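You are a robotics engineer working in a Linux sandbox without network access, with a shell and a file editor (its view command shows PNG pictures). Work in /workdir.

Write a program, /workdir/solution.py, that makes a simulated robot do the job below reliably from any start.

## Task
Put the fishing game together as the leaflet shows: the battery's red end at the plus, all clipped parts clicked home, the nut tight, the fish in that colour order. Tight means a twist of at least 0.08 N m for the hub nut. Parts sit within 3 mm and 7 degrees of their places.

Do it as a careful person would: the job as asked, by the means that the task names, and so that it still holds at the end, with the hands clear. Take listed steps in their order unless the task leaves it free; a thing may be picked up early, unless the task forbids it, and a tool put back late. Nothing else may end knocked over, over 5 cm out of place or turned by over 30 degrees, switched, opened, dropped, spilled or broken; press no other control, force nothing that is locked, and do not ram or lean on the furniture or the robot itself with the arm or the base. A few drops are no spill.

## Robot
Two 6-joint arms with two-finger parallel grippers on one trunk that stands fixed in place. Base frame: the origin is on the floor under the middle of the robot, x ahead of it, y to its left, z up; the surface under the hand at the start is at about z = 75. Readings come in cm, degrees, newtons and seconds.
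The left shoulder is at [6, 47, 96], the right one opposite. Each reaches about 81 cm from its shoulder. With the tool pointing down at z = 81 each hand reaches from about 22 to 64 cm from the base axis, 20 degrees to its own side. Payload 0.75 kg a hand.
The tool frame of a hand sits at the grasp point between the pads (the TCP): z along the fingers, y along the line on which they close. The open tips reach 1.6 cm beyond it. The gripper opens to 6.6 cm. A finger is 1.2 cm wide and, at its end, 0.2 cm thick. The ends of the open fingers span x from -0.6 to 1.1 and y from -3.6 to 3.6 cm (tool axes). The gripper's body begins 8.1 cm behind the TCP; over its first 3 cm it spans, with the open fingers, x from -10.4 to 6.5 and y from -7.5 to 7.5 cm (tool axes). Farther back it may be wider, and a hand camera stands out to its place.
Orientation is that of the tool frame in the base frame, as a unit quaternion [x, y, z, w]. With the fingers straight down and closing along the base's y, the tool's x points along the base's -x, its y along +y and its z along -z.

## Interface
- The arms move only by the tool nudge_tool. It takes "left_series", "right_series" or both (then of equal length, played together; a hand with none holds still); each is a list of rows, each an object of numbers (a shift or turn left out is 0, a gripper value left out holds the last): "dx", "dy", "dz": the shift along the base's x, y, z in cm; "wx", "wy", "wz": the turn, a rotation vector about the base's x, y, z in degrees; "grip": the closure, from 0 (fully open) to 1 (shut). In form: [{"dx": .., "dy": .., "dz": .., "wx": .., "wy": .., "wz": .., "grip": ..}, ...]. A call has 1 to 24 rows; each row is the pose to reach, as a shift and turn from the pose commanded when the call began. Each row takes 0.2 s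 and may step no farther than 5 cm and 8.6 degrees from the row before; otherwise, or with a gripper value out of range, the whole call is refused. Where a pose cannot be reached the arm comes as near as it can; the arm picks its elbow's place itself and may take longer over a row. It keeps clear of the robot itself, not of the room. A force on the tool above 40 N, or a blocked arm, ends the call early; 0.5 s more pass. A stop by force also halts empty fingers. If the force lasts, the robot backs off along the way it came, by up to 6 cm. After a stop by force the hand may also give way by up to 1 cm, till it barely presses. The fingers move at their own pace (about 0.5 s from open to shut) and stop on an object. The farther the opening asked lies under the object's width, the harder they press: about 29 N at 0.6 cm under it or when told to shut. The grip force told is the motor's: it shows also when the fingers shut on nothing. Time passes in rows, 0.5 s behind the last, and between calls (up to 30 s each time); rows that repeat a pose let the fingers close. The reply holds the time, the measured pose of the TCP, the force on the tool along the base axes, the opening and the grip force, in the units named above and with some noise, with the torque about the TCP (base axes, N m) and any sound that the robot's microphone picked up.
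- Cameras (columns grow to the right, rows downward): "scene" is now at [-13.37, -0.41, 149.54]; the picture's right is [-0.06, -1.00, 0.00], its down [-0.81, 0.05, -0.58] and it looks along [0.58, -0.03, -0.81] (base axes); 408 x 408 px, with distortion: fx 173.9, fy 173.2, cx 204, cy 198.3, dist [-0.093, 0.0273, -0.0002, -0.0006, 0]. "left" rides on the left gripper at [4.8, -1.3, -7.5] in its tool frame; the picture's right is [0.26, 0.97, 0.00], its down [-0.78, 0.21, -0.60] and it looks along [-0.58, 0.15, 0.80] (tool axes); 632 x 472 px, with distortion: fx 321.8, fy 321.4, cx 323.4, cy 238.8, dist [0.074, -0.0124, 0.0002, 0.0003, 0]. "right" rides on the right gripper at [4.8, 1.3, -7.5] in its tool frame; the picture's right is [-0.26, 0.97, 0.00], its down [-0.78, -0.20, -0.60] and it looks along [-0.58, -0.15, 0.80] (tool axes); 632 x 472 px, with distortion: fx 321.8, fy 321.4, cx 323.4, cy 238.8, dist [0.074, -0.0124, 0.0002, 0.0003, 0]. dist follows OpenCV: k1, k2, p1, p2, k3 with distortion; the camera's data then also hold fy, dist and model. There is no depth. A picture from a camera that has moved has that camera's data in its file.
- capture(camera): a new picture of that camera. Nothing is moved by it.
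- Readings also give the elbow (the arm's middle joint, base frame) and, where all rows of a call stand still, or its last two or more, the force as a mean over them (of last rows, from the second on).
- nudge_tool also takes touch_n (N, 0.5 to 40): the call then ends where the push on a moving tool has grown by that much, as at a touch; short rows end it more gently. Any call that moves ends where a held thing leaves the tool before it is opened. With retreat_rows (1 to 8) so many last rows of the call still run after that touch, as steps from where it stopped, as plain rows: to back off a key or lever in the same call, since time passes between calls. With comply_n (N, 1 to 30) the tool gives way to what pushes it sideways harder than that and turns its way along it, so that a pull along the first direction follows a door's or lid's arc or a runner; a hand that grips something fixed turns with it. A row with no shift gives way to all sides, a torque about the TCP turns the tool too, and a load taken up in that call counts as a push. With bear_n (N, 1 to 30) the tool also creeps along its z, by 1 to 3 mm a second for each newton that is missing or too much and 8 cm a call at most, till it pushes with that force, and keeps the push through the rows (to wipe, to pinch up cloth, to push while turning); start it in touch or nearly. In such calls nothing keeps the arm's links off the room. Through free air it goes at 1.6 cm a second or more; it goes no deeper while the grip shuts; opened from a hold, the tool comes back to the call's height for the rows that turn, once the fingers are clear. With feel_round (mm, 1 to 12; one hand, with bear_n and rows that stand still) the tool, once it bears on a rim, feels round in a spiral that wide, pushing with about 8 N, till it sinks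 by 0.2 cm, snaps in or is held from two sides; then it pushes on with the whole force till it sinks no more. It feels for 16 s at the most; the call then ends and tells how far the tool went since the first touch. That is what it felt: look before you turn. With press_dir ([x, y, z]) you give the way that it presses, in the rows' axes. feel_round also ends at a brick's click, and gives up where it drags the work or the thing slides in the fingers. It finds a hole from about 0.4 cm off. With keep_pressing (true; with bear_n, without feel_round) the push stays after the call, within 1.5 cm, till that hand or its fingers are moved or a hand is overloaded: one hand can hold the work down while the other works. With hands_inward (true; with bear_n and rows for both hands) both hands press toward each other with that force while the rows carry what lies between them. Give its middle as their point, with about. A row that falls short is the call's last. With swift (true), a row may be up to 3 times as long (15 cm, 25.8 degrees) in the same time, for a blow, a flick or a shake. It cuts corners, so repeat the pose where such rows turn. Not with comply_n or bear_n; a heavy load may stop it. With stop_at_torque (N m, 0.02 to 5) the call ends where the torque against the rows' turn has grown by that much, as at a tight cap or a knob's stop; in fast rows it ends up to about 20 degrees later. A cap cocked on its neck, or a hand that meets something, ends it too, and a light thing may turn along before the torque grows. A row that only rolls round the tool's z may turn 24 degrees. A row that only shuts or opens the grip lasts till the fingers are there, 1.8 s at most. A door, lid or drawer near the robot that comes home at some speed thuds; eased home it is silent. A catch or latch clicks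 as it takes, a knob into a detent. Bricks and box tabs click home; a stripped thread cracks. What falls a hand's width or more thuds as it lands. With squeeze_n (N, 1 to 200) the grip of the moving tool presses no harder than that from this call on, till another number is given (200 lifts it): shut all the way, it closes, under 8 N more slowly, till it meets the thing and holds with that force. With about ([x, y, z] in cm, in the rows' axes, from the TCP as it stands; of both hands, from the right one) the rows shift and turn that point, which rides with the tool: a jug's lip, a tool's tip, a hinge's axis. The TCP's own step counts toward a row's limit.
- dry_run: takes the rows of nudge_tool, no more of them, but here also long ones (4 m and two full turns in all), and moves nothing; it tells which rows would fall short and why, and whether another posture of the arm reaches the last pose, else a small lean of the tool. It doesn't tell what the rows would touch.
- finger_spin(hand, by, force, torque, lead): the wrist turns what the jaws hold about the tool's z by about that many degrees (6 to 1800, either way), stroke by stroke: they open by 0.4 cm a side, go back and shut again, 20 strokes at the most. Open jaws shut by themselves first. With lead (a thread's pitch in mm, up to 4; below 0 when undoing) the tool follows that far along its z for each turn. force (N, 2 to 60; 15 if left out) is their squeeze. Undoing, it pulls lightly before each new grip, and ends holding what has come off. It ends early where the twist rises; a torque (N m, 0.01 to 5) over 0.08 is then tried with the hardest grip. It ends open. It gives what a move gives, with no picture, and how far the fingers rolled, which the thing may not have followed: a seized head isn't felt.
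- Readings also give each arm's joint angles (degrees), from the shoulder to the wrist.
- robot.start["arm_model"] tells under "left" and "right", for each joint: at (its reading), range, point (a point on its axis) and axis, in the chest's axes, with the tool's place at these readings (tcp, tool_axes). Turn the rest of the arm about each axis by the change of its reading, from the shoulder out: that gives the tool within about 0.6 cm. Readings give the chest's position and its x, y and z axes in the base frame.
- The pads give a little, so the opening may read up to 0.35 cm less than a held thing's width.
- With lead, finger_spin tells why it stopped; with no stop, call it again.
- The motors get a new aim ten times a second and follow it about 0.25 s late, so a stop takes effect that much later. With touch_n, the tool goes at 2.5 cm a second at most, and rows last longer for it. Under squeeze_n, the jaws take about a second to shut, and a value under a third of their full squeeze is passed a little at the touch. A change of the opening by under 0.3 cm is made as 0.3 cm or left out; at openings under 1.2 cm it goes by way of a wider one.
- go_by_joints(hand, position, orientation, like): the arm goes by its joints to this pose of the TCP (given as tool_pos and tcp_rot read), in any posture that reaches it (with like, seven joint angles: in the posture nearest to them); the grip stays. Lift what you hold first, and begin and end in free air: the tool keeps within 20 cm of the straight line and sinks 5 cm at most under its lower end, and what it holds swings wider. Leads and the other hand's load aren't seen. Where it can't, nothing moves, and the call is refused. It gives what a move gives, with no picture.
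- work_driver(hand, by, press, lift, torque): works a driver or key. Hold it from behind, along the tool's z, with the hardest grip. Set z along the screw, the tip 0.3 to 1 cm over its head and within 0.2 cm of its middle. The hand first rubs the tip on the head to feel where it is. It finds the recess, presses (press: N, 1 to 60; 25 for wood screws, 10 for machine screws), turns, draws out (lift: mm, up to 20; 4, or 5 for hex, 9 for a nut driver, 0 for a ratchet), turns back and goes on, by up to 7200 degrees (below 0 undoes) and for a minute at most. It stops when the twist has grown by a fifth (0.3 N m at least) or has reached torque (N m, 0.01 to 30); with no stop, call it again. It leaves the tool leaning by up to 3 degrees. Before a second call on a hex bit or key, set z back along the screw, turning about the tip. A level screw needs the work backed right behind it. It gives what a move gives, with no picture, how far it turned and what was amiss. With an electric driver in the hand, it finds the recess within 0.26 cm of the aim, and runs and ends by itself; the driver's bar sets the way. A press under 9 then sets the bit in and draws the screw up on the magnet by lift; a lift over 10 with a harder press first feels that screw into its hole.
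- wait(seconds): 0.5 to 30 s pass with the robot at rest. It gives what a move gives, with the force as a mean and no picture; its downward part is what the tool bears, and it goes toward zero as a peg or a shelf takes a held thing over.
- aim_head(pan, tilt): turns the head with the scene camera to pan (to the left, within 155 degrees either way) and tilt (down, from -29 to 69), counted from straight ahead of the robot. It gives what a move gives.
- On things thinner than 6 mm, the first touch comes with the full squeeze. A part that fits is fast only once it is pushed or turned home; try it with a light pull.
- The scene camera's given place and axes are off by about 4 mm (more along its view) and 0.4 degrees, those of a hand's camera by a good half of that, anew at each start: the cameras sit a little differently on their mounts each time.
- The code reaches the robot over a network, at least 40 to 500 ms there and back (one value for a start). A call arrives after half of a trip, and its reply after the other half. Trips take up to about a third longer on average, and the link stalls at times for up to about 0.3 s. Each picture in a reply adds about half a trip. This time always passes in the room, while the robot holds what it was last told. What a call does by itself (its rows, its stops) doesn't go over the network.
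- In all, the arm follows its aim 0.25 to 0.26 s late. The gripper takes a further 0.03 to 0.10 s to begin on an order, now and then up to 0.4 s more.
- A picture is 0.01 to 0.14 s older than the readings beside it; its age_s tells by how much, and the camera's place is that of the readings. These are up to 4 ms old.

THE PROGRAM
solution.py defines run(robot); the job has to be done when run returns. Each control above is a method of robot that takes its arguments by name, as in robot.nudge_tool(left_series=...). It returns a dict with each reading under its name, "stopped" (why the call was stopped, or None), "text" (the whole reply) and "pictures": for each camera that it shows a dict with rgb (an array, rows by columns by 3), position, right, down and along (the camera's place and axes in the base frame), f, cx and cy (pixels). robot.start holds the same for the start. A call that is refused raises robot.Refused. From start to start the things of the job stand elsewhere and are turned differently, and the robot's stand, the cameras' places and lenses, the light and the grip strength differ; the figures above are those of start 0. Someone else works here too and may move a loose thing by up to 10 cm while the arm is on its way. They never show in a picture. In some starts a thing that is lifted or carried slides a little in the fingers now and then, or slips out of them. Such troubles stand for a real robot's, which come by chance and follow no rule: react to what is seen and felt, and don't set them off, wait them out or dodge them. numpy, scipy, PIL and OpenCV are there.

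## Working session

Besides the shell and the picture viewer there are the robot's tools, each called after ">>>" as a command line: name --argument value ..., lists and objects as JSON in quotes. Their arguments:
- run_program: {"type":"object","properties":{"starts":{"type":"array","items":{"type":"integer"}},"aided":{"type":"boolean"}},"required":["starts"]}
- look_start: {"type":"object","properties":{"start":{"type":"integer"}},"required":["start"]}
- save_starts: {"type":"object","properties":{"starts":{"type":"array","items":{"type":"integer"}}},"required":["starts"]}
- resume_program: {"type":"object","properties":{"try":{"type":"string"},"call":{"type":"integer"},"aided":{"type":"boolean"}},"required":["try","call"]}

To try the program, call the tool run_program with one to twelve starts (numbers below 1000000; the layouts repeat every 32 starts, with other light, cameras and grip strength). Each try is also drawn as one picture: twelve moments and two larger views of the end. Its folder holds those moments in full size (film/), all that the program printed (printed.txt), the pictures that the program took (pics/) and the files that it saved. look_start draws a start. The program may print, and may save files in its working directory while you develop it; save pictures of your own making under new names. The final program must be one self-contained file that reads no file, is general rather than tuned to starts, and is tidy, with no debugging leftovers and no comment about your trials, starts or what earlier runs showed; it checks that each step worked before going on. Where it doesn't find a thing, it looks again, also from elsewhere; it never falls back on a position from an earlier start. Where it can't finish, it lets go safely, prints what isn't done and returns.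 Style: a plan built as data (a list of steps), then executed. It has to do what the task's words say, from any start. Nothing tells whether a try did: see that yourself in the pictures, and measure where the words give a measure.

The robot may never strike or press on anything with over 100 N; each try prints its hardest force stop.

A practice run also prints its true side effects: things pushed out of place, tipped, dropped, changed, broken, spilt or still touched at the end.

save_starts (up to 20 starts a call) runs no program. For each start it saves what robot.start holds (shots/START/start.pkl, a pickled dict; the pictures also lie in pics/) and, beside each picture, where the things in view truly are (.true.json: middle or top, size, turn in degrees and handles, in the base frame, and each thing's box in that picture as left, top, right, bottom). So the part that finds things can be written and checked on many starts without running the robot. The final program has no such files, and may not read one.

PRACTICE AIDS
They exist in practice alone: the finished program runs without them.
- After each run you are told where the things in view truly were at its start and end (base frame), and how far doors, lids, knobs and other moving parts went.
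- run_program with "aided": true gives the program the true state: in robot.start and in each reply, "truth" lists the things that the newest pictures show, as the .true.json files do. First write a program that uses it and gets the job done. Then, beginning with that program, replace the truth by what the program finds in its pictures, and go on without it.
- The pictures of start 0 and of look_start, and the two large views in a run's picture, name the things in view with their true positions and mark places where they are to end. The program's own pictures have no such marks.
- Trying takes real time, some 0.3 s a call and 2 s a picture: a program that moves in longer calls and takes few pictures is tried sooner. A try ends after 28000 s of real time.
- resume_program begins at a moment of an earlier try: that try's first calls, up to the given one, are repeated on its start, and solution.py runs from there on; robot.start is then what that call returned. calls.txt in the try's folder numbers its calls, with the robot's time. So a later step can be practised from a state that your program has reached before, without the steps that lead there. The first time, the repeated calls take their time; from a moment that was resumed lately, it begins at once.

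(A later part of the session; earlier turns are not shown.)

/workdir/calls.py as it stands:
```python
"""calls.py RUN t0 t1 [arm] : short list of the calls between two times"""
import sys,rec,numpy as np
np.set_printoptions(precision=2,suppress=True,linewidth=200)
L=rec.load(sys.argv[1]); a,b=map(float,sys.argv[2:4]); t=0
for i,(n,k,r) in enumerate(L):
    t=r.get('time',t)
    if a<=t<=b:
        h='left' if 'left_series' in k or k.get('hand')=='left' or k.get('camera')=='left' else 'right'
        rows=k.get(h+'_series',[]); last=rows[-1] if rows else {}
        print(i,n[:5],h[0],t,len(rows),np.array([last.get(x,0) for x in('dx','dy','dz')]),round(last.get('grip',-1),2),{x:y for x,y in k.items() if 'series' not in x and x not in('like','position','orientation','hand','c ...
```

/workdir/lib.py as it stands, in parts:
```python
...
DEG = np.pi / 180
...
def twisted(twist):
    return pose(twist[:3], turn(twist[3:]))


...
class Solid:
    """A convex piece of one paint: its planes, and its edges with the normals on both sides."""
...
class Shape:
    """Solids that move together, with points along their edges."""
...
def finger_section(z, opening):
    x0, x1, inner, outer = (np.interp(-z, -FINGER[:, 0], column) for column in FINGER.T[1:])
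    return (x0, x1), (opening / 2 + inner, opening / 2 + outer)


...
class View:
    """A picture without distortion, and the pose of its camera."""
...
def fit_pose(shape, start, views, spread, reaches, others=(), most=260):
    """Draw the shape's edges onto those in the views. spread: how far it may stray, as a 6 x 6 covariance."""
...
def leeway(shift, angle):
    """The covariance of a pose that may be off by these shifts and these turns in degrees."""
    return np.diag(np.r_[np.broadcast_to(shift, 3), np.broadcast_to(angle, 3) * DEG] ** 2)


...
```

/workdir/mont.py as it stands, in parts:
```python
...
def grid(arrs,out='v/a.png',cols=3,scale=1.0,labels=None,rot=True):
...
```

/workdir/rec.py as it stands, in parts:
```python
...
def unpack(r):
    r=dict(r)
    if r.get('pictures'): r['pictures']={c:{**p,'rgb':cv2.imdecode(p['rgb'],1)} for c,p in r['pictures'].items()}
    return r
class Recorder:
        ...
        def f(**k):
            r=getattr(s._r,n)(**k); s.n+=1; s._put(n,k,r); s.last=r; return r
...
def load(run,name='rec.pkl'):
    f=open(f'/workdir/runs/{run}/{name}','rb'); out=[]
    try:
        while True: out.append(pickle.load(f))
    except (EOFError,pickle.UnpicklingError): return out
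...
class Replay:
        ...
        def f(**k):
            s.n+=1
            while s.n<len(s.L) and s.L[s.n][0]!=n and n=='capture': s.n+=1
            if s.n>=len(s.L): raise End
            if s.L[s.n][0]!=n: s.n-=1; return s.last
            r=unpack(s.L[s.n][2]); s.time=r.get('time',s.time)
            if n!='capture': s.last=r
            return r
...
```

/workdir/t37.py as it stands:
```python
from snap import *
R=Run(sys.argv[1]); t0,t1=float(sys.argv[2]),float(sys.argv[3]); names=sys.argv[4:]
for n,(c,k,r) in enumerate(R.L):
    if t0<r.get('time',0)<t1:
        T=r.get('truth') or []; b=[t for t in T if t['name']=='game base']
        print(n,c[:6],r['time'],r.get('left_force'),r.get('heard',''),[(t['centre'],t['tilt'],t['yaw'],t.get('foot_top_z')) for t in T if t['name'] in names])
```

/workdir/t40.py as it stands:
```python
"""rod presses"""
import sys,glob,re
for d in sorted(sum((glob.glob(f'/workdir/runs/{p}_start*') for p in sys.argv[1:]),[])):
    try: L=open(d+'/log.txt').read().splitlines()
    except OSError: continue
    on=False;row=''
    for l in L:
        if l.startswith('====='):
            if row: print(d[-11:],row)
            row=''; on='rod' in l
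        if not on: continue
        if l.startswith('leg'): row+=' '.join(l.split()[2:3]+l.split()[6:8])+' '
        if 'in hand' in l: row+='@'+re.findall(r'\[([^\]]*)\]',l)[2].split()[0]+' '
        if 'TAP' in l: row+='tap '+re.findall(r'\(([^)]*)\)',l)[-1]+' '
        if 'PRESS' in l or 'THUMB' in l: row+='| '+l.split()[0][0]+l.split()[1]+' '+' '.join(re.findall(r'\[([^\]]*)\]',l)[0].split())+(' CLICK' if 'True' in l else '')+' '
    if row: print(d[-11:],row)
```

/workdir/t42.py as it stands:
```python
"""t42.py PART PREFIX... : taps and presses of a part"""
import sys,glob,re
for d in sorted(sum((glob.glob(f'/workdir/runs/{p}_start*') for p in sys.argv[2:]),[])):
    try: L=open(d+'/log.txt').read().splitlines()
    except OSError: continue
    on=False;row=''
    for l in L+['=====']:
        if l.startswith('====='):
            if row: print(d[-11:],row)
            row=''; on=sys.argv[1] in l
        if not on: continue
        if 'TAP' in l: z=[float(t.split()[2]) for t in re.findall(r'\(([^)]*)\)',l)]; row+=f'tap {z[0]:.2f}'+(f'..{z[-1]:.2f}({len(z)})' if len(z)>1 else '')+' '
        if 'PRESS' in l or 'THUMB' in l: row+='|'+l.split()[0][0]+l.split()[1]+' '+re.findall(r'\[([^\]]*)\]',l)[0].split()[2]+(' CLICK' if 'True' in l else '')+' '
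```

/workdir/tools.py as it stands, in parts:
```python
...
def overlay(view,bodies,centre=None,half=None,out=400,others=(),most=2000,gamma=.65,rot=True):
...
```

View /workdir/v/t43.png

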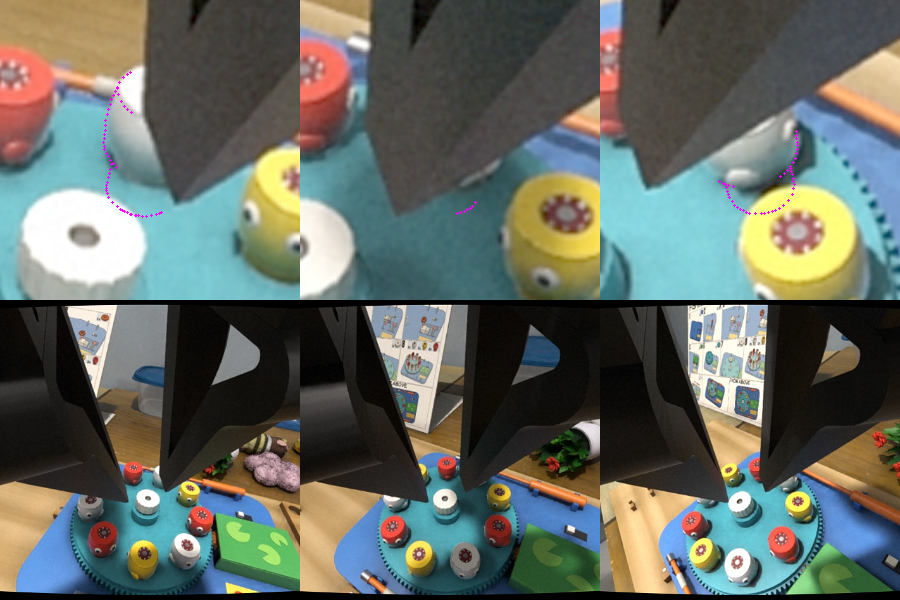

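```bash
cd /workdir && sed -n "70,98p" runs/035_start72/log.txt | cut -c1-200; echo; sed -n "36,78p" runs/035_start77/log.txt | cut -c1-220; echo; sed -n "86,115p" runs/035_start82/log.txt | cut -c1-220; python3 t42.py cog 035;  python3 t42.py motor 035; python3 t40.py 035; sed -n 69,74p runs/035_start85/log.txt
```

```text
  grip [-0.03 -0.03  0.55] 2.5 15.5[0.14, 0.15]  turned 600 [0.14 0.01 0.2 ] 2.5 twist 0.04 0 [9.5, -7.3, -2.2] 495.9 
  grip [ 0.06 -0.08  0.07] 2.5 15.9[0.13, 0.13]  turned 900 [ 0.21  0.1  -0.57] 2.5 twist 0.02 0 [-1.7, 2.0, -2.5] 531.9 
  grip [ 0.05 -0.06 -0.26] 2.5 13.1[0.13, 0.09]  turned 1200 [ 0.16 -0.05 -0.03] 2.46 twist 0.01 0 [-11.1, 10.3, 1.6] 564.5 
  grip [ 0.01 -0.07 -0.11] 2.46 14.3[0.13, 0.12]  turned 1500 [ 0.15 -0.02 -0.38] 2.46 twist 0.02 0 [7.5, -6.1, -2.9] 598.6 
  grip [-0.01 -0.01 -0.27] 2.46 16.0[0.15, 0.15]  turned 1800 [ 0.03 -0.04 -0.05] 2.46 twist 0.04 0 [-9.1, 8.5, 2.3] 633.4 
  grip [-0.03  0.03 -0.07] 2.46 15.9[0.12, 0.09]  turned 2010 [-0.08  0.03  0.11] 2.46 twist 0.0 0 [10.4, -8.1, 7.8] 667.5 
  grip [-0.11  0.07 -0.28] 2.46 16.4[0.13, 0.1]  turned 2052 [ 0.01 -0.21 -0.36] 2.46 twist 0.01 0 [-4.8, 4.1, -4.7] 678.9 
  grip [ 0.1  -0.03 -0.04] 2.46 15.8[0.13, 0.18]  turned 2094 [0.05 0.08 0.03] 2.46 twist 0.05 0 [-13.4, 11.6, 0.1] 688.9 
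  grip [-0.02 -0.1   0.14] 3.07 15.8 MISSED
  grip [-0.03  0.02 -0.47] 2.5 15.7[0.11, 0.12]  turned 2136 [ 0.05 -0.11 -0.34] 2.5 twist 0.01 0 [-10.6, 9.1, -1.7] 720.1 
  grip [-0.   -0.28  0.18] 3.04 13.4 MISSED
  grip [ 0.09 -0.04  0.03] 3.04 15.0 MISSED
  grip [ 0.18  0.13 -0.34] 2.72 14.8[0.17, 0.15]  turned 2178 [-0.43 -0.3   0.04] 2.75 twist 0.05 0 [1.2, -0.7, 0.4] 743.2 
  grip [-0.    0.06 -0.05] 2.53 14.0  STOP stopped in row 7 (left hand): the torque grew by the amount asked; the commanded pose is now the measured one []
[0.01, 0.06]  turned 2220 [-0.04 -0.06  0.01] 2.46 twist -0.07 1 [12.4, -9.6, 1.5] 754.7 
  grip [ 0.05 -0.1  -0.21] 2.46 19.8[0.34, 0.33]  turned 2244 [ 0.29 -0.08 -0.08] 2.4 twist 0.23 2 [4.5, -3.4, 0.2] 760.6 
  refit nut 0.71 0.7 0.89 [ 0.08 -0.05  0.07] [0.08 3.75 7.17] 1 #29 true [0.0, 3.8, 7.1] t0
  turntable 0.66 [0.12 3.73 4.95] 20.4
===== red fish 0 369.4 771.7
leg red fish right cost 1.0 1.5 tilt 30 None
  refit red fish 0.57 0.57 0.97 [-0.01 -0.06  0.02] [ -2.38 -29.56   3.18] 0 #30 true [-2.4, -29.5, 3.1] t0
  at part [-0.03 -0.06  0.05] width 2.43
  in hand 0.53 0.53 [-0.05  0.02 -0.02  0.47 -2.35  0.15] base 0.58 [ 0.05 -0.13] [-2.18 -1.7   8.71] #31 true [-2.1, -1.8, 8.7] t1
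  turntable 0.67 [0.01 3.79 4.95] -19.6
  TAP [0. 0.] rim 1.2 (0.15 0.00 1.10) (-0.18 -0.02 0.41) [1.3, 2.3, 2.7]
  turntable 0.68 [0.02 3.85 4.95] -15.6
  refit red fish 0.44 0.44 0.95 [0.08 0.11 0.03] [-1.54 -1.87  5.63] 1 #32 true [-1.5, -2.0, 5.6] t0
===== yellow fish 0 806.7 776.8
leg yellow fish right cost 0.0 5.1 tilt 0 (array([-13. , -11. ,   3.1]), array([0., 0., 1.]))

  in hand 0.43 0.41 [-0.03  0.    0.    0.04  1.66  0.52] base 0.65 [0.03 0.05] [-0.09 -5.47  7.33] #29 true [-0.1, -5.5, 7.3] t1
  TAP [0. 0.] rim 0.9 (0.04 0.02 0.82) (-0.10 -0.03 0.39) [-3.1, 3.6, 1.8]
  PRESS 13 [-0.03  0.04  0.02] True [4.1, -4.4, 19.0]
===== housing 0 299.8 362.1
leg housing right cost 2.4 3.1 tilt 10 None
  refit housing 0.68 0.68 0.94 [-0.01  0.01  0.06] [ -3.79 -28.98   2.52] 0 #30 true [-3.8, -29.0, 2.4] t0
  off part [-0.19 -0.08 -0.16] [0.3, 0.5, 3.5]
  at part [-0.02  0.1   0.19] width 5.81
TROUBLE the housing sits badly in the fingers
  in hand 0.6 0.61 [ 0.06 -0.01  0.01  0.1   0.09 -0.05] base 0.49 [-0.01  0.03] [ -5.33 -19.36   4.61] #31 true [-5.3, -19.4, 4.5] t0
  refit housing 0.61 0.62 0.94 [0.04 0.03 0.05] [ -4.75 -18.89   2.45] 1 #32 true [-4.8, -18.9, 2.4] t0
===== housing 1 394.2 367.6
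leg housing right cost 1.6 0.3 tilt 10 None
  refit housing 0.51 0.52 0.97 [-0.02 -0.06 -0.  ] [ -4.76 -18.96   2.45] 0 #33 true [-4.8, -18.9, 2.4] t0
  at part [0.08 0.16 0.08] width 5.81
  in hand 0.7 0.7 [-0.09  0.   -0.03  0.27  0.25 -0.38] base 0.57 [ 0.01 -0.07] [-0.02 -8.71  6.29] #34 true [0.0, -8.7, 6.3] t1
  TAP [0. 0.] rim 0.1 (0.07 -0.01 0.15) [-1.3, -1.5, 6.1]
  PRESS 13 [0.07 0.04 0.13] False [-7.0, -9.3, 18.8]
  PRESS 21 [ 0.03 -0.05  0.04] True [-7.0, -9.9, 24.9]
===== turntable 0 423.8 367.6
leg turntable left cost 0.0 0.0 tilt 0 None
  refit turntable 0.8 0.8 0.97 [ 0.06  0.05 -0.07] [ 6.06 34.67  2.7 ] 0 #35 true [6.0, 34.6, 2.8] t0
  at part [0.04 0.   0.05] width 3.06
  STOP stopped in row 4 (left hand): the held thing left the tool; the commanded pose is now the measured one []
TROUBLE the left arm stopped in row 4 (left hand): the held thing left the tool; the commanded pose is now the measured one
  stock nut [-8.89 17.08  2.11] 0 0.75
  stock yellow fish [ 16.47 -34.35   1.74] 0 0.37
  missing []
===== turntable 1 428.7 457.0
leg turntable left cost 0.1 0.0 tilt 7 None
  refit turntable 0.78 0.79 0.86 [ 0.06  0.03 -0.1 ] [ 6.47 32.78  3.03] 0 #36 true [6.4, 32.7, 3.1] t7
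  at part [-0.08 -0.07 -0.02] width 3.1
  in hand 0.67 0.67 [-0.   -0.01 -0.02 -0.2  -0.09 -0.18] base 0.58 [ 0.   -0.01] [-0.21  3.73 10.74] #37 true [-0.2, 3.7, 10.8] t0
  TAP [0. 0.] rim 4.05 (0.06 0.00 3.60) [0.1, 0.9, 1.9]
  SINK [0.04 0.08 0.27]
  SINK [0.04 0.08 0.27]
  SINK [0.04 0.08 0.27]
  SINK [0.04 0.08 0.27]
  PRESS 4 [ 0.    0.1  -0.04] False [4.8, -5.0, -0.3]
  refit turntable 0.72 0.72 0.95 [-0.01  0.11 -0.04] [-0.01  3.91  4.91] 0 #38 true [0.0, 3.9, 5.0] t0
===== nut 0 428.7 488.5
leg nut left cost 0.0 0.0 tilt 0 None
  refit nut 0.75 0.75 0.89 [-0.    0.1   0.01] [-8.89 17.18  2.11] 0 #39 true [-8.9, 17.1, 2.1] t0

===== red fish 0 456.6 908.9
leg red fish right cost 0.0 0.0 tilt 0 None
  refit red fish 0.56 0.56 0.94 [0.01 0.04 0.  ] [  6.62 -24.55   3.14] 1 #30 true [6.6, -24.6, 3.1] t0
  at part [-0.1   0.02  0.03] width 2.42
  in hand 0.61 0.67 [-0.02  0.   -0.11  0.51  0.03 -0.06] base 0.53 [-0.01  0.07] [ 0.02 -2.18  8.82] #31 true [0.0, -2.1, 8.9] t1
  turntable 0.71 [-0.    3.79  4.94] -0.6
  TAP [0. 0.] rim 1.2 (-0.10 0.01 0.57) [-9.0, -15.1, -0.4]
  in hand 0.68 0.69 [ 0.02  0.01 -0.05  0.23 -0.13  0.02] base 0.63 [-0.01 -0.01] [-0.12 -2.46  8.11] #32 true [-0.1, -2.4, 8.1] t1
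  turntable 0.7 [-0.    3.8   4.93] 0.5
  TAP [0. 0.] rim 1.2 (-0.07 0.02 0.66) [-6.0, -12.0, 2.1]
  in hand 0.68 0.69 [ 0.01  0.   -0.03  0.06 -0.09 -0.04] base 0.6 [0.01 0.03] [ 0.01 -2.41  8.18] #33 true [0.0, -2.3, 8.1] t1
  turntable 0.69 [0.02 3.78 4.93] 0.3
  TAP [0.03 0.03] rim 1.2 (0.13 0.03 0.98) [-1.4, -1.3, 2.9]
TROUBLE the red fish does not go in
  in hand 0.66 0.66 [ 0.01  0.01 -0.03 -0.09 -0.51  0.06] base 0.67 [-0.03  0.02] [-5.87 -5.    7.73] #34 true [-5.9, -4.9, 7.7] t1
  refit red fish 0.56 0.57 0.89 [ 0.03 -0.07  0.03] [-5.88 -5.08  5.13] 1 #35 true [-5.9, -5.0, 5.1] t0
===== red fish 1 990.2 914.7
leg red fish left cost 0.0 0.0 tilt 1 None
  refit red fish 0.5 0.5 0.93 [0.   0.07 0.01] [-5.88 -5.01  5.14] 2 #36 true [-5.9, -5.0, 5.1] t0
  off part [ 0.01 -0.05  0.23] [-5.3, 9.0, 1.5]
  at part [-0.1   0.01 -0.11] width 2.42
  in hand 0.56 0.57 [ 0.03  0.01 -0.03  0.62 -0.32  0.11] base 0.59 [-0.01 -0.04] [ 0.08 -2.07  8.79] #37 true [0.1, -2.0, 8.8] t1
  turntable 0.81 [0.02 3.84 4.93] 1.2
  TAP [0. 0.] rim 1.2 (-0.00 -0.10 0.75) [-4.3, 4.0, 1.6]
  turntable 0.72 [-0.    3.79  4.94] -0.3
  refit red fish 0.52 0.52 0.95 [-0.08  0.1   0.13] [-0.12 -2.1   5.73] 2 #38 true [-0.1, -2.1, 5.6] t0
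===== yellow fish 0 995.7 1028.2
leg yellow fish right cost 0.1 0.2 tilt 10 None
  refit yellow fish 0.61 0.61 0.9 [0.07 0.05 0.03] [  6.71 -30.14   3.12] 0 #39 true [6.6, -30.2, 3.1] t0
  at part [-0.1  -0.08  0.02] width 2.42
035_start66 tap 0.60 |P13 -0.45 CLICK 
035_start69 tap 0.42 |P13 -0.1 CLICK 
035_start72 tap 0.82..0.23(2) |P13 -0.1 CLICK 
035_start77 tap 0.82..0.39(2) |P13 0.02 CLICK 
035_start78 tap 0.82..0.58(4) |P13 -0.06 CLICK 
035_start80 tap 0.95..0.45(5) |P13 0.22 |P21 -0.02 CLICK 
035_start82 tap 0.49 |P13 -0.05 CLICK 
035_start83 tap 0.43 |P13 0.1 |P21 -0.01 CLICK 
035_start84 tap 0.81..0.63(3) |P13 0.15 |P21 0.14 |P28 0.14 |T13 -0. CLICK 
035_start85 tap 0.57 |P13 -0.01 CLICK 
035_start66 tap 0.38..0.15(2) |P13 0.09 |P21 -0.03 CLICK 
035_start69 tap 0.22 |P13 0.18 |P21 0.14 |P28 0.13 tap 0.05 |P13 0.01 |P21 -0.03 |P28 -0.2 CLICK 
035_start72 tap 0.30..0.16(5) |P13 0.04 |P21 -0.1 CLICK 
035_start77 tap 0.08 |P13 0.03 |P21 -0.06 CLICK 
035_start78 tap 0.15 |P13 0.03 |P21 0.02 |P28 -0.07 CLICK 
035_start80 tap -0.06 |P13 -0.07 |P21 -0.14 |P28 -0.27 CLICK 
035_start82 tap 0.06 |P13 -0.11 CLICK 
035_start83 tap 0.25 |P13 0.12 |P21 0.12 |P28 0. CLICK 
035_start84 tap 0.07 |P13 0. |P21 -0.07 CLICK 
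035_start85 tap 0.81..0.74(7) tap 0.57..0.46(7) tap -0.01 |P13 -0.08 |P21 -0.17 CLICK 
035_start66 right tilt 10 @9.18 tap 0.08 0.01 0.03 | P13 0.07 -0.01 0. CLICK 
035_start66 right tilt 0 @-9.38 tap 0.03 0.03 0.11 | P13 0.01 0.05 0.08 CLICK 
035_start69 right tilt 21 @9.07 tap 0.13 0.07 0.03 | P13 0. -0.12 -0.12 CLICK 
035_start69 right tilt 0 @-9.32 tap 0.01 0.00 0.21 | P13 0.02 0.02 0.18 CLICK 
035_start72 right tilt 20 @9. tap -0.06 -0.01 -0.11 
035_start72 right tilt 1 @-9.35 tap -0.04 -0.04 0.04 | P13 -0.08 -0.11 -0.05 | P21 -0.06 -0.1 -0.07 CLICK 
035_start77 right tilt 20 @8.88 tap -0.02 -0.10 -0.12 | P13 0.02 -0.12 -0.12 CLICK 
035_start77 right tilt 0 @-9.59 tap -0.06 -0.04 -0.08 | P13 -0.02 -0.12 -0.06 | P21 0.03 -0.07 -0.21 CLICK 
035_start78 right tilt 10 @9.11 tap 0.08 0.02 0.06 | P13 -0.01 -0.03 -0.05 CLICK 
035_start78 right tilt 0 @-9.39 tap -0.03 -0.08 0.12 | P13 0.05 -0.04 0.11 | P21 0.05 -0.03 0.07 CLICK 
035_start80 right tilt 10 @8.96 tap 0.05 -0.04 -0.01 | P13 -0.02 -0.05 -0.05 CLICK 
035_start80 right tilt 0 @-9.31 tap 0.13 0.03 0.13 | P13 -0. -0.37 -0.01 | P21 0.1 0.14 -0.02 CLICK 
035_start82 right tilt 13 @8.93 tap -0.02 -0.01 0.09 | P13 0.06 -0.01 0.09 | P21 0.08 0.02 0. CLICK 
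035_start82 right tilt 8 @-9.27 tap 0.10 0.01 0.12 | P13 -0.04 -0.06 0.06 | P21 -0.02 -0.11 -0. CLICK 
035_start83 right tilt 10 @9.18 tap 0.04 -0.05 0.10 | P13 0.09 0. -0.01 CLICK 
035_start83 right tilt 0 @-9.44 tap 0.02 -0.05 0.10 | P13 0.08 0.01 0.14 | P21 0.08 0.01 0.1 CLICK 
035_start84 right tilt 10 @8.94 tap 0.01 -0.09 0.06 | P13 0.12 0.11 -0.03 CLICK 
035_start84 right tilt 1 @-9.52 tap 0.12 0.05 0.01 | P13 -0.02 -0.09 -0.04 | P21 0.05 -0.07 -0.04 CLICK 
035_start85 right tilt 10 @8.82 tap 0.05 -0.10 0.16 | P13 0.04 -0.06 0.06 CLICK 
035_start85 right tilt 0 @-9.36 tap 0.03 0.01 0.05 | P13 -0.01 0.01 0.05 | P21 -0.04 -0.06 0.03 CLICK 
leg nut left cost 0.1 0.2 tilt 9 None
  refit nut 0.02 0.04 0.0 [-0.09 -0.17 -0.  ] [-13.98  17.32   2.14] 0 #31 true [-5.1, 18.4, 2.1] t0
TROUBLE the nut is not where it should be
closer nut [-4.3 18.5  2.1] 0.55 3 [('nut', [-4.3, 18.5, 2.1], 0.75)]
  stock nut [-4.32 18.54  2.13] 1 0.75
  missing []
```

```bash
cd /workdir && sed -n "58,70p" runs/035_start72/log.txt | cut -c1-200; cat tools.py | head -60; cat > t44.py <<'EOF'
from snap import *
import glob
np.set_printoptions(precision=2,suppress=True,linewidth=200)
for d in sorted(glob.glob('/workdir/runs/035_start*')+glob.glob('/workdir/runs/034_start*')):
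    S=rec.load(d.split('/')[-1],'snap.pkl'); x=[s for s in S if s['tag']=='fetch'][0]
    print(d[-11:],*[np.r_[e[12:15],e[15:]/DEG] for e,_,_ in x['arms']])
EOF
python3 t44.py
```

```text
===== nut 0 369.4 395.6
leg nut left cost 0.0 0.2 tilt 0 None
  refit nut 0.77 0.77 0.85 [ 0.07 -0.01  0.03] [-14.63  16.17   2.14] 0 #26 true [-14.7, 16.2, 2.1] t0
  at part [ 0.06  0.09 -0.04] width 2.43
  in hand 0.51 0.58 [-0.01  0.02  0.21  0.09 -0.02 -0.52] base 0.61 [0.07 0.05] [-0.07  3.78 10.05] #27 true [-0.1, 3.8, 10.0] t1
  TAP [0. 0.] rim 0.6 (0.01 0.02 0.21) [-1.6, 2.2, 2.3]
  PRESS 4 [ 0.02 -0.03  0.01] False [10.5, -8.7, 11.4]
  refit nut 0.66 0.67 0.89 [ 0.02 -0.03  0.07] [0.02 3.77 7.77] 1 #28 true [0.0, 3.8, 7.7] t0
===== nut 0 369.4 430.5
  stroke left 300 tilt 0
[0.1, 0.1] friction 0.1034387973096661
  grip [ 0.04 -0.07  0.21] 2.53 13.9[0.13, 0.14]  turned 300 [ 0.16 -0.01  0.08] 2.53 twist 0.03 0 [-5.4, 4.2, -3.7] 461.6 
  grip [-0.03 -0.03  0.55] 2.5 15.5[0.14, 0.15]  turned 600 [0.14 0.01 0.2 ] 2.5 twist 0.04 0 [9.5, -7.3, -2.2] 495.9 
import os
os.environ.setdefault('OPENBLAS_NUM_THREADS','1')
import pickle,sys,time
import lib
from lib import *
from mont import grid,plot
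np.set_printoptions(precision=3,suppress=True,linewidth=170)
def overlay(view,bodies,centre=None,half=None,out=400,others=(),most=2000,gamma=.65,rot=True):
    if centre is None: A=np.array([[1.,0,0],[0,1,0]]); size=view.size
    else:
        u=view.project(np.array(centre,float)); d=norm(np.array(centre)-view.where[:3,3]); s=out/(2*half*view.focal[0]/d); A=np.array([[s,0,out/2-s*u[0]],[0,s,out/2-s*u[1]]]); size=(out,out)
    im=cv2.warpAffine(view.image,A,size,flags=cv2.INTER_CUBIC); im=(im/255.)**gamma; im=np.ascontiguousarray((im/max(np.percentile(im,99.5),.3)).clip(0,1)*255).astype(np.uint8)
    for shape,where in bodies:
        o=view.outline(shape,where,others,most)
        for p in o.pixels@A[:,:2].T+A[:,2]: cv2.circle(im,(int(round(p[0])),int(round(p[1]))),0 if centre is None else 1,(255,0,255),-1)
    return im
def oldviews(idx=None):
    import kin
    V=pickle.load(open('/workdir/v/VB.pkl','rb')); MK=cv2.imread('/workdir/v/mask.png',0); MK={'left':MK[:,:632],'right':MK[:,632:]}; out=[]
    for h,p,C in (V if idx is None else [V[i] for i in idx]):
        v=View(p,C); v.open&=(cv2.remap(MK[h],straightening(*v.focal,*v.centre,tuple(p['dist']),v.size),None,0)>0).astype(np.uint8); v.hand=h; out.append(v)
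    return out
def fit_shape(builder,p0,items,sig=.1,iters=4,reach=3,free=None,pose_sig=(.3,5)):
    """items: list of [pose, views]; refines the parameters and the poses together"""
    from scipy.spatial import cKDTree
    p0=np.array(p0,float); p=p0.copy(); n=len(p); free=range(n) if free is None else free
    for it in range(iters):
        H=np.eye(n)/sig**2; g=(p0-p)/sig**2; res=[]
        for item in items:
            S=builder(p,*item[2:]); alt={k:builder(p+.02*np.eye(n)[k],*item[2:]) for k in free}
            item[0]=fit_pose(S,item[0],item[1],leeway(*pose_sig),(reach+2,reach,reach),most=600).where; J=[];r=[];w=[]
            for v in item[1]:
                o=v.outline(S,item[0],(),900)
                if len(o.points)<5: continue
                off,ev=v.search(o,reach); pull=ev*np.exp(-.5*(off/(reach/2))**2); k=pull.argmax(1); i=np.arange(len(k)); Jp=np.zeros((len(k),n))
                key=lambda q:np.c_[q.points*10,np.abs(q.across)*3]
                for j,A in alt.items():
                    a=v.outline(A,item[0],(),5000); d,m=cKDTree(key(a)).query(key(o)); dd=((a.pixels[m]-o.pixels)*a.across[m]).sum(1)*np.sign((a.across[m]*o.across).sum(1))/.02
                    Jp[:,j]=np.where((d<2)&(abs(dd)<1.6*v.focal[0]/norm(o.points-v.where[:3,3])),dd,0)
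                J.append(np.c_[Jp,v.slopes(o,item[0][:3,3])]); r.append(off[i,k]); w.append(pull[i,k]*o.weights)
            J,r,w=map(np.concatenate,(J,r,w)); A=(J.T*w)@J; b=(J.T*w)@r; A[n:,n:]+=np.linalg.inv(leeway(*pose_sig)); K=A[:n,n:]@np.linalg.inv(A[n:,n:])
            H+=A[:n,:n]-K@A[n:,:n]; g+=b[:n]-K@b[n:]; res.append(np.sqrt((w*r*r).sum()/w.sum()))
        p+=np.linalg.solve(H,g)
    print('p',p,'\n sd',np.sqrt(np.diag(np.linalg.inv(H))),'rms',np.round(res,2)); return p
OFFS={0:(0,0),11:(0,0),12:(0,0),1:(0,15),13:(0,15),2:(10,0),3:(15,-5),4:(10,5),7:(10,5),5:(5,10),6:(0,5),8:(10,10),17:(10,10),9:(5,5),14:(5,5),16:(5,5),19:(5,5),21:(5,5),10:(-5,0),15:(0,-5),18:(-5,10),20:(0,10)}
def origin(s): return np.array([41.3+OFFS[s%32][0],-5+OFFS[s%32][1],75])
def survey(s):
    b,T,scene=pickle.load(open(f'/workdir/v/S{s}.pkl','rb'))
    for v in b.views: v.image=cv2.imdecode(v.image,1); v.open=cv2.imdecode(v.open,0)
    b.fixed=[(BOARD,np.eye(4)),(BASE,np.eye(4)),(FITTINGS,np.eye(4))]
    for t in T: t['p']=np.array(t['centre'])-origin(s)
    if not hasattr(b.arms[0],'tint'):
        for a in b.arms: a.tint=np.zeros(3,np.float32)
        for v in b.views: v.tint=v.arm.tint
        for a in b.arms: b.find_tint(a,[v for v in b.views if v.arm is a])
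    return b,T,scene
SURVEYS=[1,2,4,5,7,8,10,13,15,16,18,20]
def ortho(views,x,y,z,hx,hy,res=.04,ruler=1):
    """median top view; image up = +x, left = +y"""
    xs=np.arange(x+hx,x-hx,-res); ys=np.arange(y+hy,y-hy,-res); out=[]
034_start11 [-0.09  0.04 -0.22 -0.01 -0.05 -0.03] [-0.   -0.04  0.33 -0.06 -0.02 -0.02]
034_start12 [ 0.1  -0.07 -0.6  -0.06 -0.1  -0.09] [ 0.06 -0.06 -0.26 -0.17  0.14  0.11]
034_start13 [-0.15  0.08  0.23  0.22 -0.13 -0.07] [-0.08  0.17  0.04  0.16 -0.03 -0.02]
034_start14 [-0.01  0.31 -0.27 -0.09  0.04  0.03] [-0.12  0.01  0.04 -0.06  0.05  0.04]
034_start15 [ 0.02  0.01 -0.32 -0.07 -0.02 -0.02] [-0.05  0.02 -0.53 -0.28  0.01  0.01]
034_start17 [ 0.05  0.13  0.17 -0.03  0.02  0.02] [ 0.15 -0.09 -0.11 -0.07 -0.   -0.  ]
034_start19 [ 0.1  -0.16  0.04 -0.04  0.09  0.08] [ 0.3  -0.07  0.08 -0.08  0.14  0.08]
034_start21 [-0.22  0.03 -0.66  0.08  0.12  0.11] [ 0.2  -0.34 -0.01  0.05  0.13  0.07]
/034_start6 [-0.07 -0.18 -0.39 -0.24  0.15  0.13] [-0.06  0.1   0.16 -0.13 -0.19 -0.13]
/034_start9 [-0.27  0.09  0.07  0.19 -0.05 -0.  ] [ 0.25 -0.02  0.06 -0.07  0.23  0.12]
035_start66 [-0.11  0.15  0.29 -0.09  0.11  0.09] [-0.08 -0.08 -0.33 -0.09  0.07  0.05]
035_start69 [ 0.24  0.31  0.21 -0.01  0.11  0.05] [-0.08  0.26  0.42 -0.16 -0.01 -0.01]
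035_start72 [ 0.03 -0.08 -0.39  0.05  0.29  0.16] [ 0.26 -0.08 -0.04  0.16 -0.08 -0.09]
035_start77 [-0.24  0.2  -0.01  0.27 -0.12 -0.05] [-0.03  0.05 -0.14  0.03 -0.12 -0.1 ]
035_start78 [-0.09 -0.1  -0.34 -0.02 -0.04 -0.02] [-0.02 -0.05  0.02  0.06 -0.06 -0.06]
035_start80 [ 0.03 -0.12 -0.13  0.09  0.   -0.  ] [ 0.09 -0.25  0.14 -0.13  0.04  0.02]
035_start82 [ 0.05  0.18 -0.27 -0.18 -0.15 -0.12] [-0.2  -0.04  0.67 -0.11  0.05  0.04]
035_start83 [-0.09  0.09 -0.29 -0.02 -0.04  0.  ] [-0.04  0.13 -0.28 -0.1   0.09  0.08]
035_start84 [-0.16 -0.13 -0.26 -0.08 -0.24 -0.16] [-0.14  0.11 -0.21 -0.04  0.15  0.12]
035_start85 [ 0.33  0.22  0.25 -0.06  0.   -0.02] [ 0.03  0.14 -0.02 -0.02  0.17  0.12]
```

```bash
cd /workdir && cat > t45.py <<'EOF'
from snap import *
import glob
np.set_printoptions(precision=2,suppress=True,linewidth=200)
def fingers(opening,zs=(1.6,-3)):
    return Shape([Solid([(x,side*y,z) for z in zs for x,y in itertools.product(*finger_section(z,opening))],BLACK) for side in(1,-1)],spacing=.1)
ims=[];labs=[]
for name in sys.argv[1:]:
    L=rec.load(name); S=rec.load(name,'snap.pkl'); x=[s for s in S if s['tag']=='fetch'][0]
    for arm,(e,_,_),side in zip(('right','left'),x['arms'],(-1,1)):
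        mount=CAMERA_MOUNTS[side]@twisted(e[12:]); V=[]; w=None
        for c,k,r in L:
            if arm+'_width' in r: w=r[arm+'_width']
            if c=='capture' and k['camera']==arm and w>6.3 and len(V)<12:
                V.append(View(rec.unpack(r)['pictures'][arm],mount)); ww=w
        F=fingers(ww); f=fit_pose(F,np.eye(4),V,leeway(.5,.01),(20,10,5,3),most=600)
        print(name,arm,ww,len(V),round(f.score,2),f.where[:3,3],np.sqrt(np.diag(np.linalg.inv(f.firmness[:3,:3]+np.eye(3)*1e-3))))
        ims.append(overlay(V[1],[(F,np.eye(4))])); labs.append(name+arm)
grid(ims[:4],'/workdir/v/t45.png',2,labels=labs[:4])
EOF
python3 t45.py 035_start72 035_start82 035_start66 035_start69 035_start77 035_start78 034_start21 034_start11
```

```text
035_start72 right 6.59 12 0.32 [ 0.    0.04 -0.07] [0. 0. 0.]
035_start72 left 6.59 12 0.3 [-0.    0.   -0.05] [0. 0. 0.]
035_start82 right 6.6 12 0.32 [-0.03  0.03 -0.06] [0. 0. 0.]
035_start82 left 6.6 12 0.31 [-0.01 -0.01 -0.  ] [0. 0. 0.]
035_start66 right 6.6 12 0.33 [-0.02  0.03 -0.1 ] [0. 0. 0.]
035_start66 left 6.6 12 0.25 [ 0.01  0.01 -0.08] [0. 0. 0.]
035_start69 right 6.6 12 0.29 [-0.02 -0.01 -0.07] [0. 0. 0.]
035_start69 left 6.6 12 0.25 [-0.01  0.   -0.06] [0. 0. 0.]
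035_start77 right 6.6 12 0.25 [-0.05  0.02 -0.1 ] [0. 0. 0.]
035_start77 left 6.6 12 0.32 [-0.02 -0.01 -0.02] [0. 0. 0.]
035_start78 right 6.61 12 0.34 [-0.02  0.02 -0.04] [0. 0. 0.]
035_start78 left 6.61 12 0.35 [-0.01  0.   -0.02] [0. 0. 0.]
034_start21 right 6.59 12 0.34 [-0.01  0.   -0.08] [0. 0. 0.]
034_start21 left 6.59 12 0.32 [ 0.01  0.   -0.04] [0. 0. 0.]
034_start11 right 6.59 12 0.34 [-0.01  0.03 -0.04] [0. 0. 0.]
034_start11 left 6.59 12 0.32 [-0.    0.01 -0.07] [0. 0. 0.]
```

View /workdir/v/t45.png

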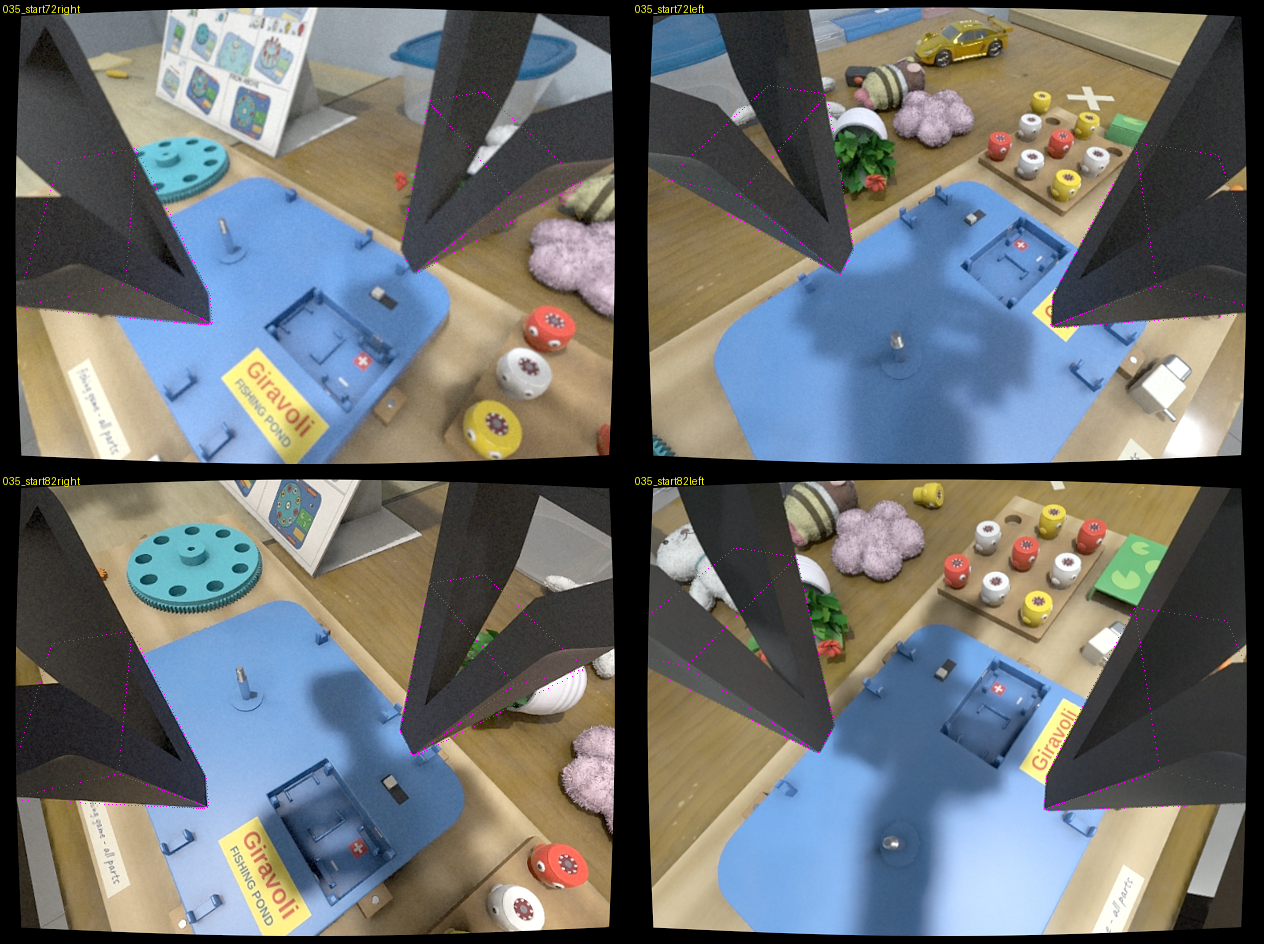

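```bash
cd /workdir && python3 calls.py 035_start72 676 762 | grep -v wait | cut -c1-170; python3 t37.py 035_start72 676 762 "hub nut" "pond turntable" | cut -c1-220 | awk 'NR%3==0'
```

```text
341 nudge l 676.8 7 [0.22 0.17 0.87] -1 {'stop_at_torque': 0.13} [51.11, 8.89, 84.29] [-4.7, 5.2, -4.3] 2.46 15.3  
344 nudge l 680.2 1 [-0.2   0.04 -0.3 ] 0.39  [51.15, 8.86, 83.96] [13.6, -10.8, -0.7] 4.06 0.1  
345 nudge l 681.0 1 [0. 0. 0.] 0.39  [51.15, 8.86, 83.97] [11.7, -11.1, -1.1] 4.06 0.0  
346 nudge l 681.9 1 [-0.1  -0.15 -1.2 ] -1  [51.06, 8.66, 83.8] [0.9, -1.2, 1.0] 4.06 0.1  
347 nudge l 683.2 1 [ 0.08 -0.08  0.75] 1.0 {'squeeze_n': 16} [51.03, 8.72, 83.99] [-16.0, 13.5, 0.5] 2.46 16.5  
348 nudge l 684.0 1 [0. 0. 0.] 1.0 {'squeeze_n': 16} [51.03, 8.72, 83.99] [-15.7, 12.8, 0.3] 2.46 15.8  
349 nudge l 686.7 7 [-0.15 -0.16 -0.53] -1 {'stop_at_torque': 0.13} [51.07, 8.59, 83.91] [-14.8, 12.3, -0.7] 2.46 15.5  
352 nudge l 690.2 1 [0.14 0.09 0.64] 0.39  [51.07, 8.61, 83.99] [-8.7, 7.0, -1.9] 3.97 0.1  
353 nudge l 691.0 1 [0. 0. 0.] 0.39  [51.08, 8.6, 84.0] [-7.8, 7.2, -1.9] 3.97 0.0  
354 nudge l 696.4 24 [0.21 0.3  1.27] -1  [50.96, 8.71, 84.71] [-4.4, 3.5, -3.7] 3.97 0.0  
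355 nudge l 701.7 24 [ 0. -0.  0.] -1  [51.33, 8.54, 85.6] [9.6, -8.3, 0.7] 3.97 0.0  
356 nudge l 702.7 2 [0. 0. 0.] -1  [51.24, 8.69, 85.39] [-5.7, 5.1, -0.7] 3.97 0.0  
357 nudge l 704.5 6 [-0.3  -0.17 -2.41] -1  [51.1, 8.62, 83.59] [2.0, -0.6, 1.5] 3.97 0.0  
358 nudge l 705.5 2 [ 0.24 -0.09  1.82] -1  [51.05, 8.71, 83.56] [4.1, -3.4, -4.2] 3.97 0.1  
359 nudge l 706.5 2 [ 0.03 -0.01  0.13] -1  [51.08, 8.82, 83.6] [0.1, 0.0, -4.9] 3.97 0.1  
360 nudge l 707.3 1 [-0.14  0.15 -1.07] 1.0 {'squeeze_n': 16} [51.15, 8.76, 83.77] [-4.1, 3.4, -1.2] 3.07 15.5  
361 nudge l 708.1 1 [0. 0. 0.] 1.0 {'squeeze_n': 16} [51.15, 8.76, 83.78] [-4.0, 4.0, -1.1] 3.07 15.8  
362 nudge l 709.1 1 [0. 0. 0.] 0.39  [51.14, 8.78, 84.13] [-11.8, 9.4, -1.0] 4.06 0.0  
363 go_by l 709.9 0 [0 0 0] -1  [51.18, 8.75, 84.62] [-12.6, 10.6, -1.2] 4.06 0.1  
364 nudge l 711.2 4 [-0.13 -0.06 -1.25] -1  [51.24, 8.62, 83.9] [5.1, -4.3, 2.1] 4.06 0.0  
365 nudge l 712.1 1 [-0.07  0.04 -0.06] -1  [50.94, 8.66, 83.67] [-6.1, 4.5, 1.0] 4.06 0.1  
366 nudge l 712.9 1 [ 0.36 -0.16  1.73] -1  [51.23, 8.59, 83.94] [17.4, -14.1, -1.6] 4.06 0.0  
367 nudge l 714.0 1 [-0.08  0.03 -0.71] 1.0 {'squeeze_n': 16} [51.17, 8.63, 84.15] [-10.6, 10.4, -0.3] 2.5 12.0  
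368 nudge l 714.8 1 [0. 0. 0.] 1.0 {'squeeze_n': 16} [51.16, 8.65, 84.2] [-15.9, 13.0, -0.6] 2.5 15.7  
369 nudge l 718.0 7 [-0.25 -0.14  0.62] -1 {'stop_at_torque': 0.13} [51.07, 8.75, 84.12] [-0.7, 0.9, 0.5] 2.5 16.2  
372 nudge l 721.0 1 [ 0.09  0.33 -0.32] 0.39  [51.12, 8.75, 84.07] [10.4, -8.2, -0.7] 4.0 0.1  
373 nudge l 721.8 1 [0. 0. 0.] 0.39  [51.05, 8.83, 84.07] [4.1, -3.1, -1.0] 4.0 0.0  
374 nudge l 722.6 1 [-0.07 -0.05 -1.19] -1  [51.12, 8.72, 83.53] [7.9, -5.7, 0.8] 4.0 0.0  
375 nudge l 723.6 2 [ 0.19 -0.18  1.83] -1  [51.13, 8.76, 83.99] [8.2, -6.3, -3.4] 4.0 0.0  
376 nudge l 724.9 1 [-0.06  0.16 -0.8 ] 1.0 {'squeeze_n': 16} [51.12, 8.93, 83.7] [-3.4, 2.8, -0.6] 3.07 13.6  
377 nudge l 725.6 1 [0. 0. 0.] 1.0 {'squeeze_n': 16} [51.12, 8.94, 83.72] [-4.2, 3.5, 0.4] 3.04 13.4  
378 nudge l 726.6 1 [0. 0. 0.] 0.39  [51.15, 8.85, 83.7] [14.4, -12.5, -1.3] 4.06 0.0  
379 go_by l 727.4 0 [0 0 0] -1  [51.14, 8.86, 83.71] [-0.1, 0.3, -1.2] 4.06 0.0  
380 nudge l 728.4 1 [-0.04 -0.21  0.02] -1  [51.06, 8.72, 83.7] [-6.4, 6.7, -2.7] 4.06 0.1  
381 nudge l 729.7 1 [-0.03  0.06 -0.02] 1.0 {'squeeze_n': 16} [51.03, 8.71, 83.69] [-1.9, 2.4, -0.6] 3.04 14.8  
382 nudge l 730.5 1 [0. 0. 0.] 1.0 {'squeeze_n': 16} [51.03, 8.71, 83.69] [-1.1, 1.6, 1.3] 3.04 15.0  
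383 nudge l 731.5 1 [0. 0. 0.] 0.39  [51.09, 8.64, 83.53] [13.6, -11.4, -0.2] 4.06 0.1  
384 go_by l 732.3 0 [0 0 0] -1  [51.1, 8.63, 83.53] [8.5, -6.2, -1.0] 4.06 0.1  
385 nudge l 737.9 1 [0. 0. 0.] 1.0 {'squeeze_n': 16} [50.93, 8.56, 83.86] [-6.2, 5.0, -1.7] 2.72 14.8  
386 nudge l 741.1 7 [ 0.2   0.31 -0.29] -1 {'stop_at_torque': 0.13} [51.54, 8.97, 83.88] [1.2, -0.6, 0.5] 2.75 15.0  
389 nudge l 744.1 1 [0.25 0.04 0.63] 0.39  [51.52, 8.98, 83.74] [12.4, -10.2, -1.1] 4.03 0.1  
390 nudge l 744.9 1 [0. 0. 0.] 0.39  [51.44, 9.02, 83.34] [16.1, -13.4, -1.7] 4.03 0.1  
391 nudge l 746.1 3 [-0.33 -0.38  0.9 ] -1  [51.15, 8.68, 83.96] [9.2, -7.2, -2.6] 4.03 0.2  
392 nudge l 747.4 1 [-0.07  0.1  -0.83] 1.0 {'squeeze_n': 16} [51.15, 8.64, 83.98] [3.6, -3.6, -0.3] 2.53 14.5  
393 nudge l 748.1 1 [0. 0. 0.] 1.0 {'squeeze_n': 16} [51.15, 8.64, 83.98] [4.5, -3.5, 0.5] 2.53 14.0  
394 nudge l 751.8 7 [-0.22 -0.19 -0.73] -1 {'stop_at_torque': 0.13} [51.13, 8.69, 83.89] [2.9, -2.1, -0.4] 2.46 15.3  stopped in row 7 (left hand): the torque grew by the
395 go_by l 752.6 0 [0 0 0] -1  [51.11, 8.75, 84.06] [-8.0, 8.5, 0.0] 2.46 14.7  
398 nudge l 755.7 1 [0. 0. 0.] 0.39  [51.22, 8.63, 84.01] [10.2, -9.1, 0.5] 3.97 0.0  
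399 nudge l 757.1 1 [0. 0. 0.] 1.0 {'squeeze_n': 22} [51.08, 8.76, 84.11] [-16.2, 13.4, 0.5] 2.46 19.8  
400 nudge l 758.5 4 [-0.17 -0.23  0.67] -1  [50.84, 8.73, 83.97] [4.8, -5.1, 0.4] 2.43 18.0  
403 nudge l 761.9 1 [-0.14  0.28 -0.59] 0.39  [50.76, 8.79, 83.36] [16.8, -13.9, -1.5] 4.0 0.1  
343 wait 678.9 [-4.8, 4.1, -4.7]  [([51.2, 9.1, 80.7], 2, -89.0, [78.9, 82.5]), ([51.2, 9.0, 82.9], 2, -9.0, [82.1, 83.6])]
346 nudge_ 681.9 [0.9, -1.2, 1.0]  [([51.3, 9.0, 80.6], 2, -89.0, [78.9, 82.3]), ([51.3, 9.0, 82.8], 2, -9.0, [82.0, 83.5])]
349 nudge_ 686.7 [-14.8, 12.3, -0.7]  [([51.4, 8.8, 80.6], 2, -90.0, [78.9, 82.3]), ([51.3, 8.8, 82.8], 2, -51.0, [82.0, 83.5])]
352 nudge_ 690.2 [-8.7, 7.0, -1.9]  [([51.4, 8.8, 80.6], 2, -90.0, [78.9, 82.3]), ([51.3, 8.7, 82.8], 2, -51.0, [82.0, 83.5])]
355 nudge_ 701.7 [9.6, -8.3, 0.7]  [([51.4, 8.8, 80.6], 2, -90.0, [78.9, 82.3]), ([51.3, 8.7, 82.8], 2, -51.0, [82.0, 83.5])]
358 nudge_ 705.5 [4.1, -3.4, -4.2]  [([51.4, 8.8, 80.6], 2, -90.0, [78.9, 82.3]), ([51.3, 8.7, 82.8], 2, -51.0, [82.0, 83.5])]
361 nudge_ 708.1 [-4.0, 4.0, -1.1]  [([51.3, 8.8, 80.6], 2, -87.0, [78.9, 82.3]), ([51.3, 8.7, 82.8], 2, -51.0, [82.0, 83.5])]
364 nudge_ 711.2 [5.1, -4.3, 2.1]  [([51.3, 8.8, 80.6], 2, -87.0, [78.9, 82.3]), ([51.3, 8.7, 82.8], 2, -51.0, [82.0, 83.5])]
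367 nudge_ 714.0 [-10.6, 10.4, -0.3]  [([51.3, 8.9, 80.6], 2, -87.0, [78.9, 82.3]), ([51.3, 8.8, 82.8], 2, -50.0, [82.0, 83.5])]
370 wait 719.0 [-11.3, 9.3, -1.4]  [([51.2, 9.0, 80.8], 2, -87.0, [79.0, 82.5]), ([51.2, 9.0, 82.9], 2, -92.0, [82.1, 83.6])]
373 nudge_ 721.8 [4.1, -3.1, -1.0]  [([51.2, 9.0, 80.6], 2, -87.0, [78.9, 82.3]), ([51.3, 9.0, 82.8], 2, -92.0, [82.0, 83.5])]
376 nudge_ 724.9 [-3.4, 2.8, -0.6]  [([51.2, 9.0, 80.6], 2, -99.0, [78.9, 82.3]), ([51.3, 9.0, 82.8], 2, -92.0, [82.0, 83.5])]
379 go_by_ 727.4 [-0.1, 0.3, -1.2]  [([51.2, 9.0, 80.6], 2, -99.0, [78.9, 82.4]), ([51.3, 9.0, 82.8], 2, -92.0, [82.0, 83.5])]
382 nudge_ 730.5 [-1.1, 1.6, 1.3]  [([51.2, 9.1, 80.7], 2, -99.0, [79.0, 82.4]), ([51.3, 9.0, 82.8], 2, -92.0, [82.0, 83.5])]
385 nudge_ 737.9 [-6.2, 5.0, -1.7]  [([51.3, 8.9, 80.7], 2, -97.0, [78.9, 82.4]), ([51.3, 8.8, 82.8], 2, -93.0, [82.0, 83.5])]
388 wait 743.2 [1.2, -0.7, 0.4]  [([51.2, 8.8, 80.7], 3, -141.0, [78.8, 82.6]), ([51.2, 8.8, 82.8], 2, -98.0, [82.0, 83.5])]
391 nudge_ 746.1 [9.2, -7.2, -2.6]  [([51.3, 8.8, 80.6], 2, -141.0, [78.8, 82.4]), ([51.3, 8.8, 82.7], 2, -98.0, [82.0, 83.5])]
394 nudge_ 751.8 [2.9, -2.1, -0.4]  [([51.3, 8.9, 80.6], 2, -149.0, [78.9, 82.4]), ([51.3, 8.8, 82.7], 2, -121.0, [82.0, 83.5])]
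397 wait 754.7 [12.4, -9.6, 1.5]  [([51.3, 8.9, 80.6], 2, -149.0, [78.8, 82.4]), ([51.3, 8.9, 82.7], 2, -121.0, [82.0, 83.5])]
400 nudge_ 758.5 [4.8, -5.1, 0.4]  [([51.4, 8.7, 80.6], 2, -150.0, [78.8, 82.4]), ([51.3, 8.6, 82.7], 2, -121.0, [82.0, 83.5])]
403 nudge_ 761.9 [16.8, -13.9, -1.5]  [([51.3, 8.8, 80.0], 0, -150.0, [78.6, 81.4]), ([51.3, 8.8, 82.1], 0, -120.0, [81.4, 82.8])]
```

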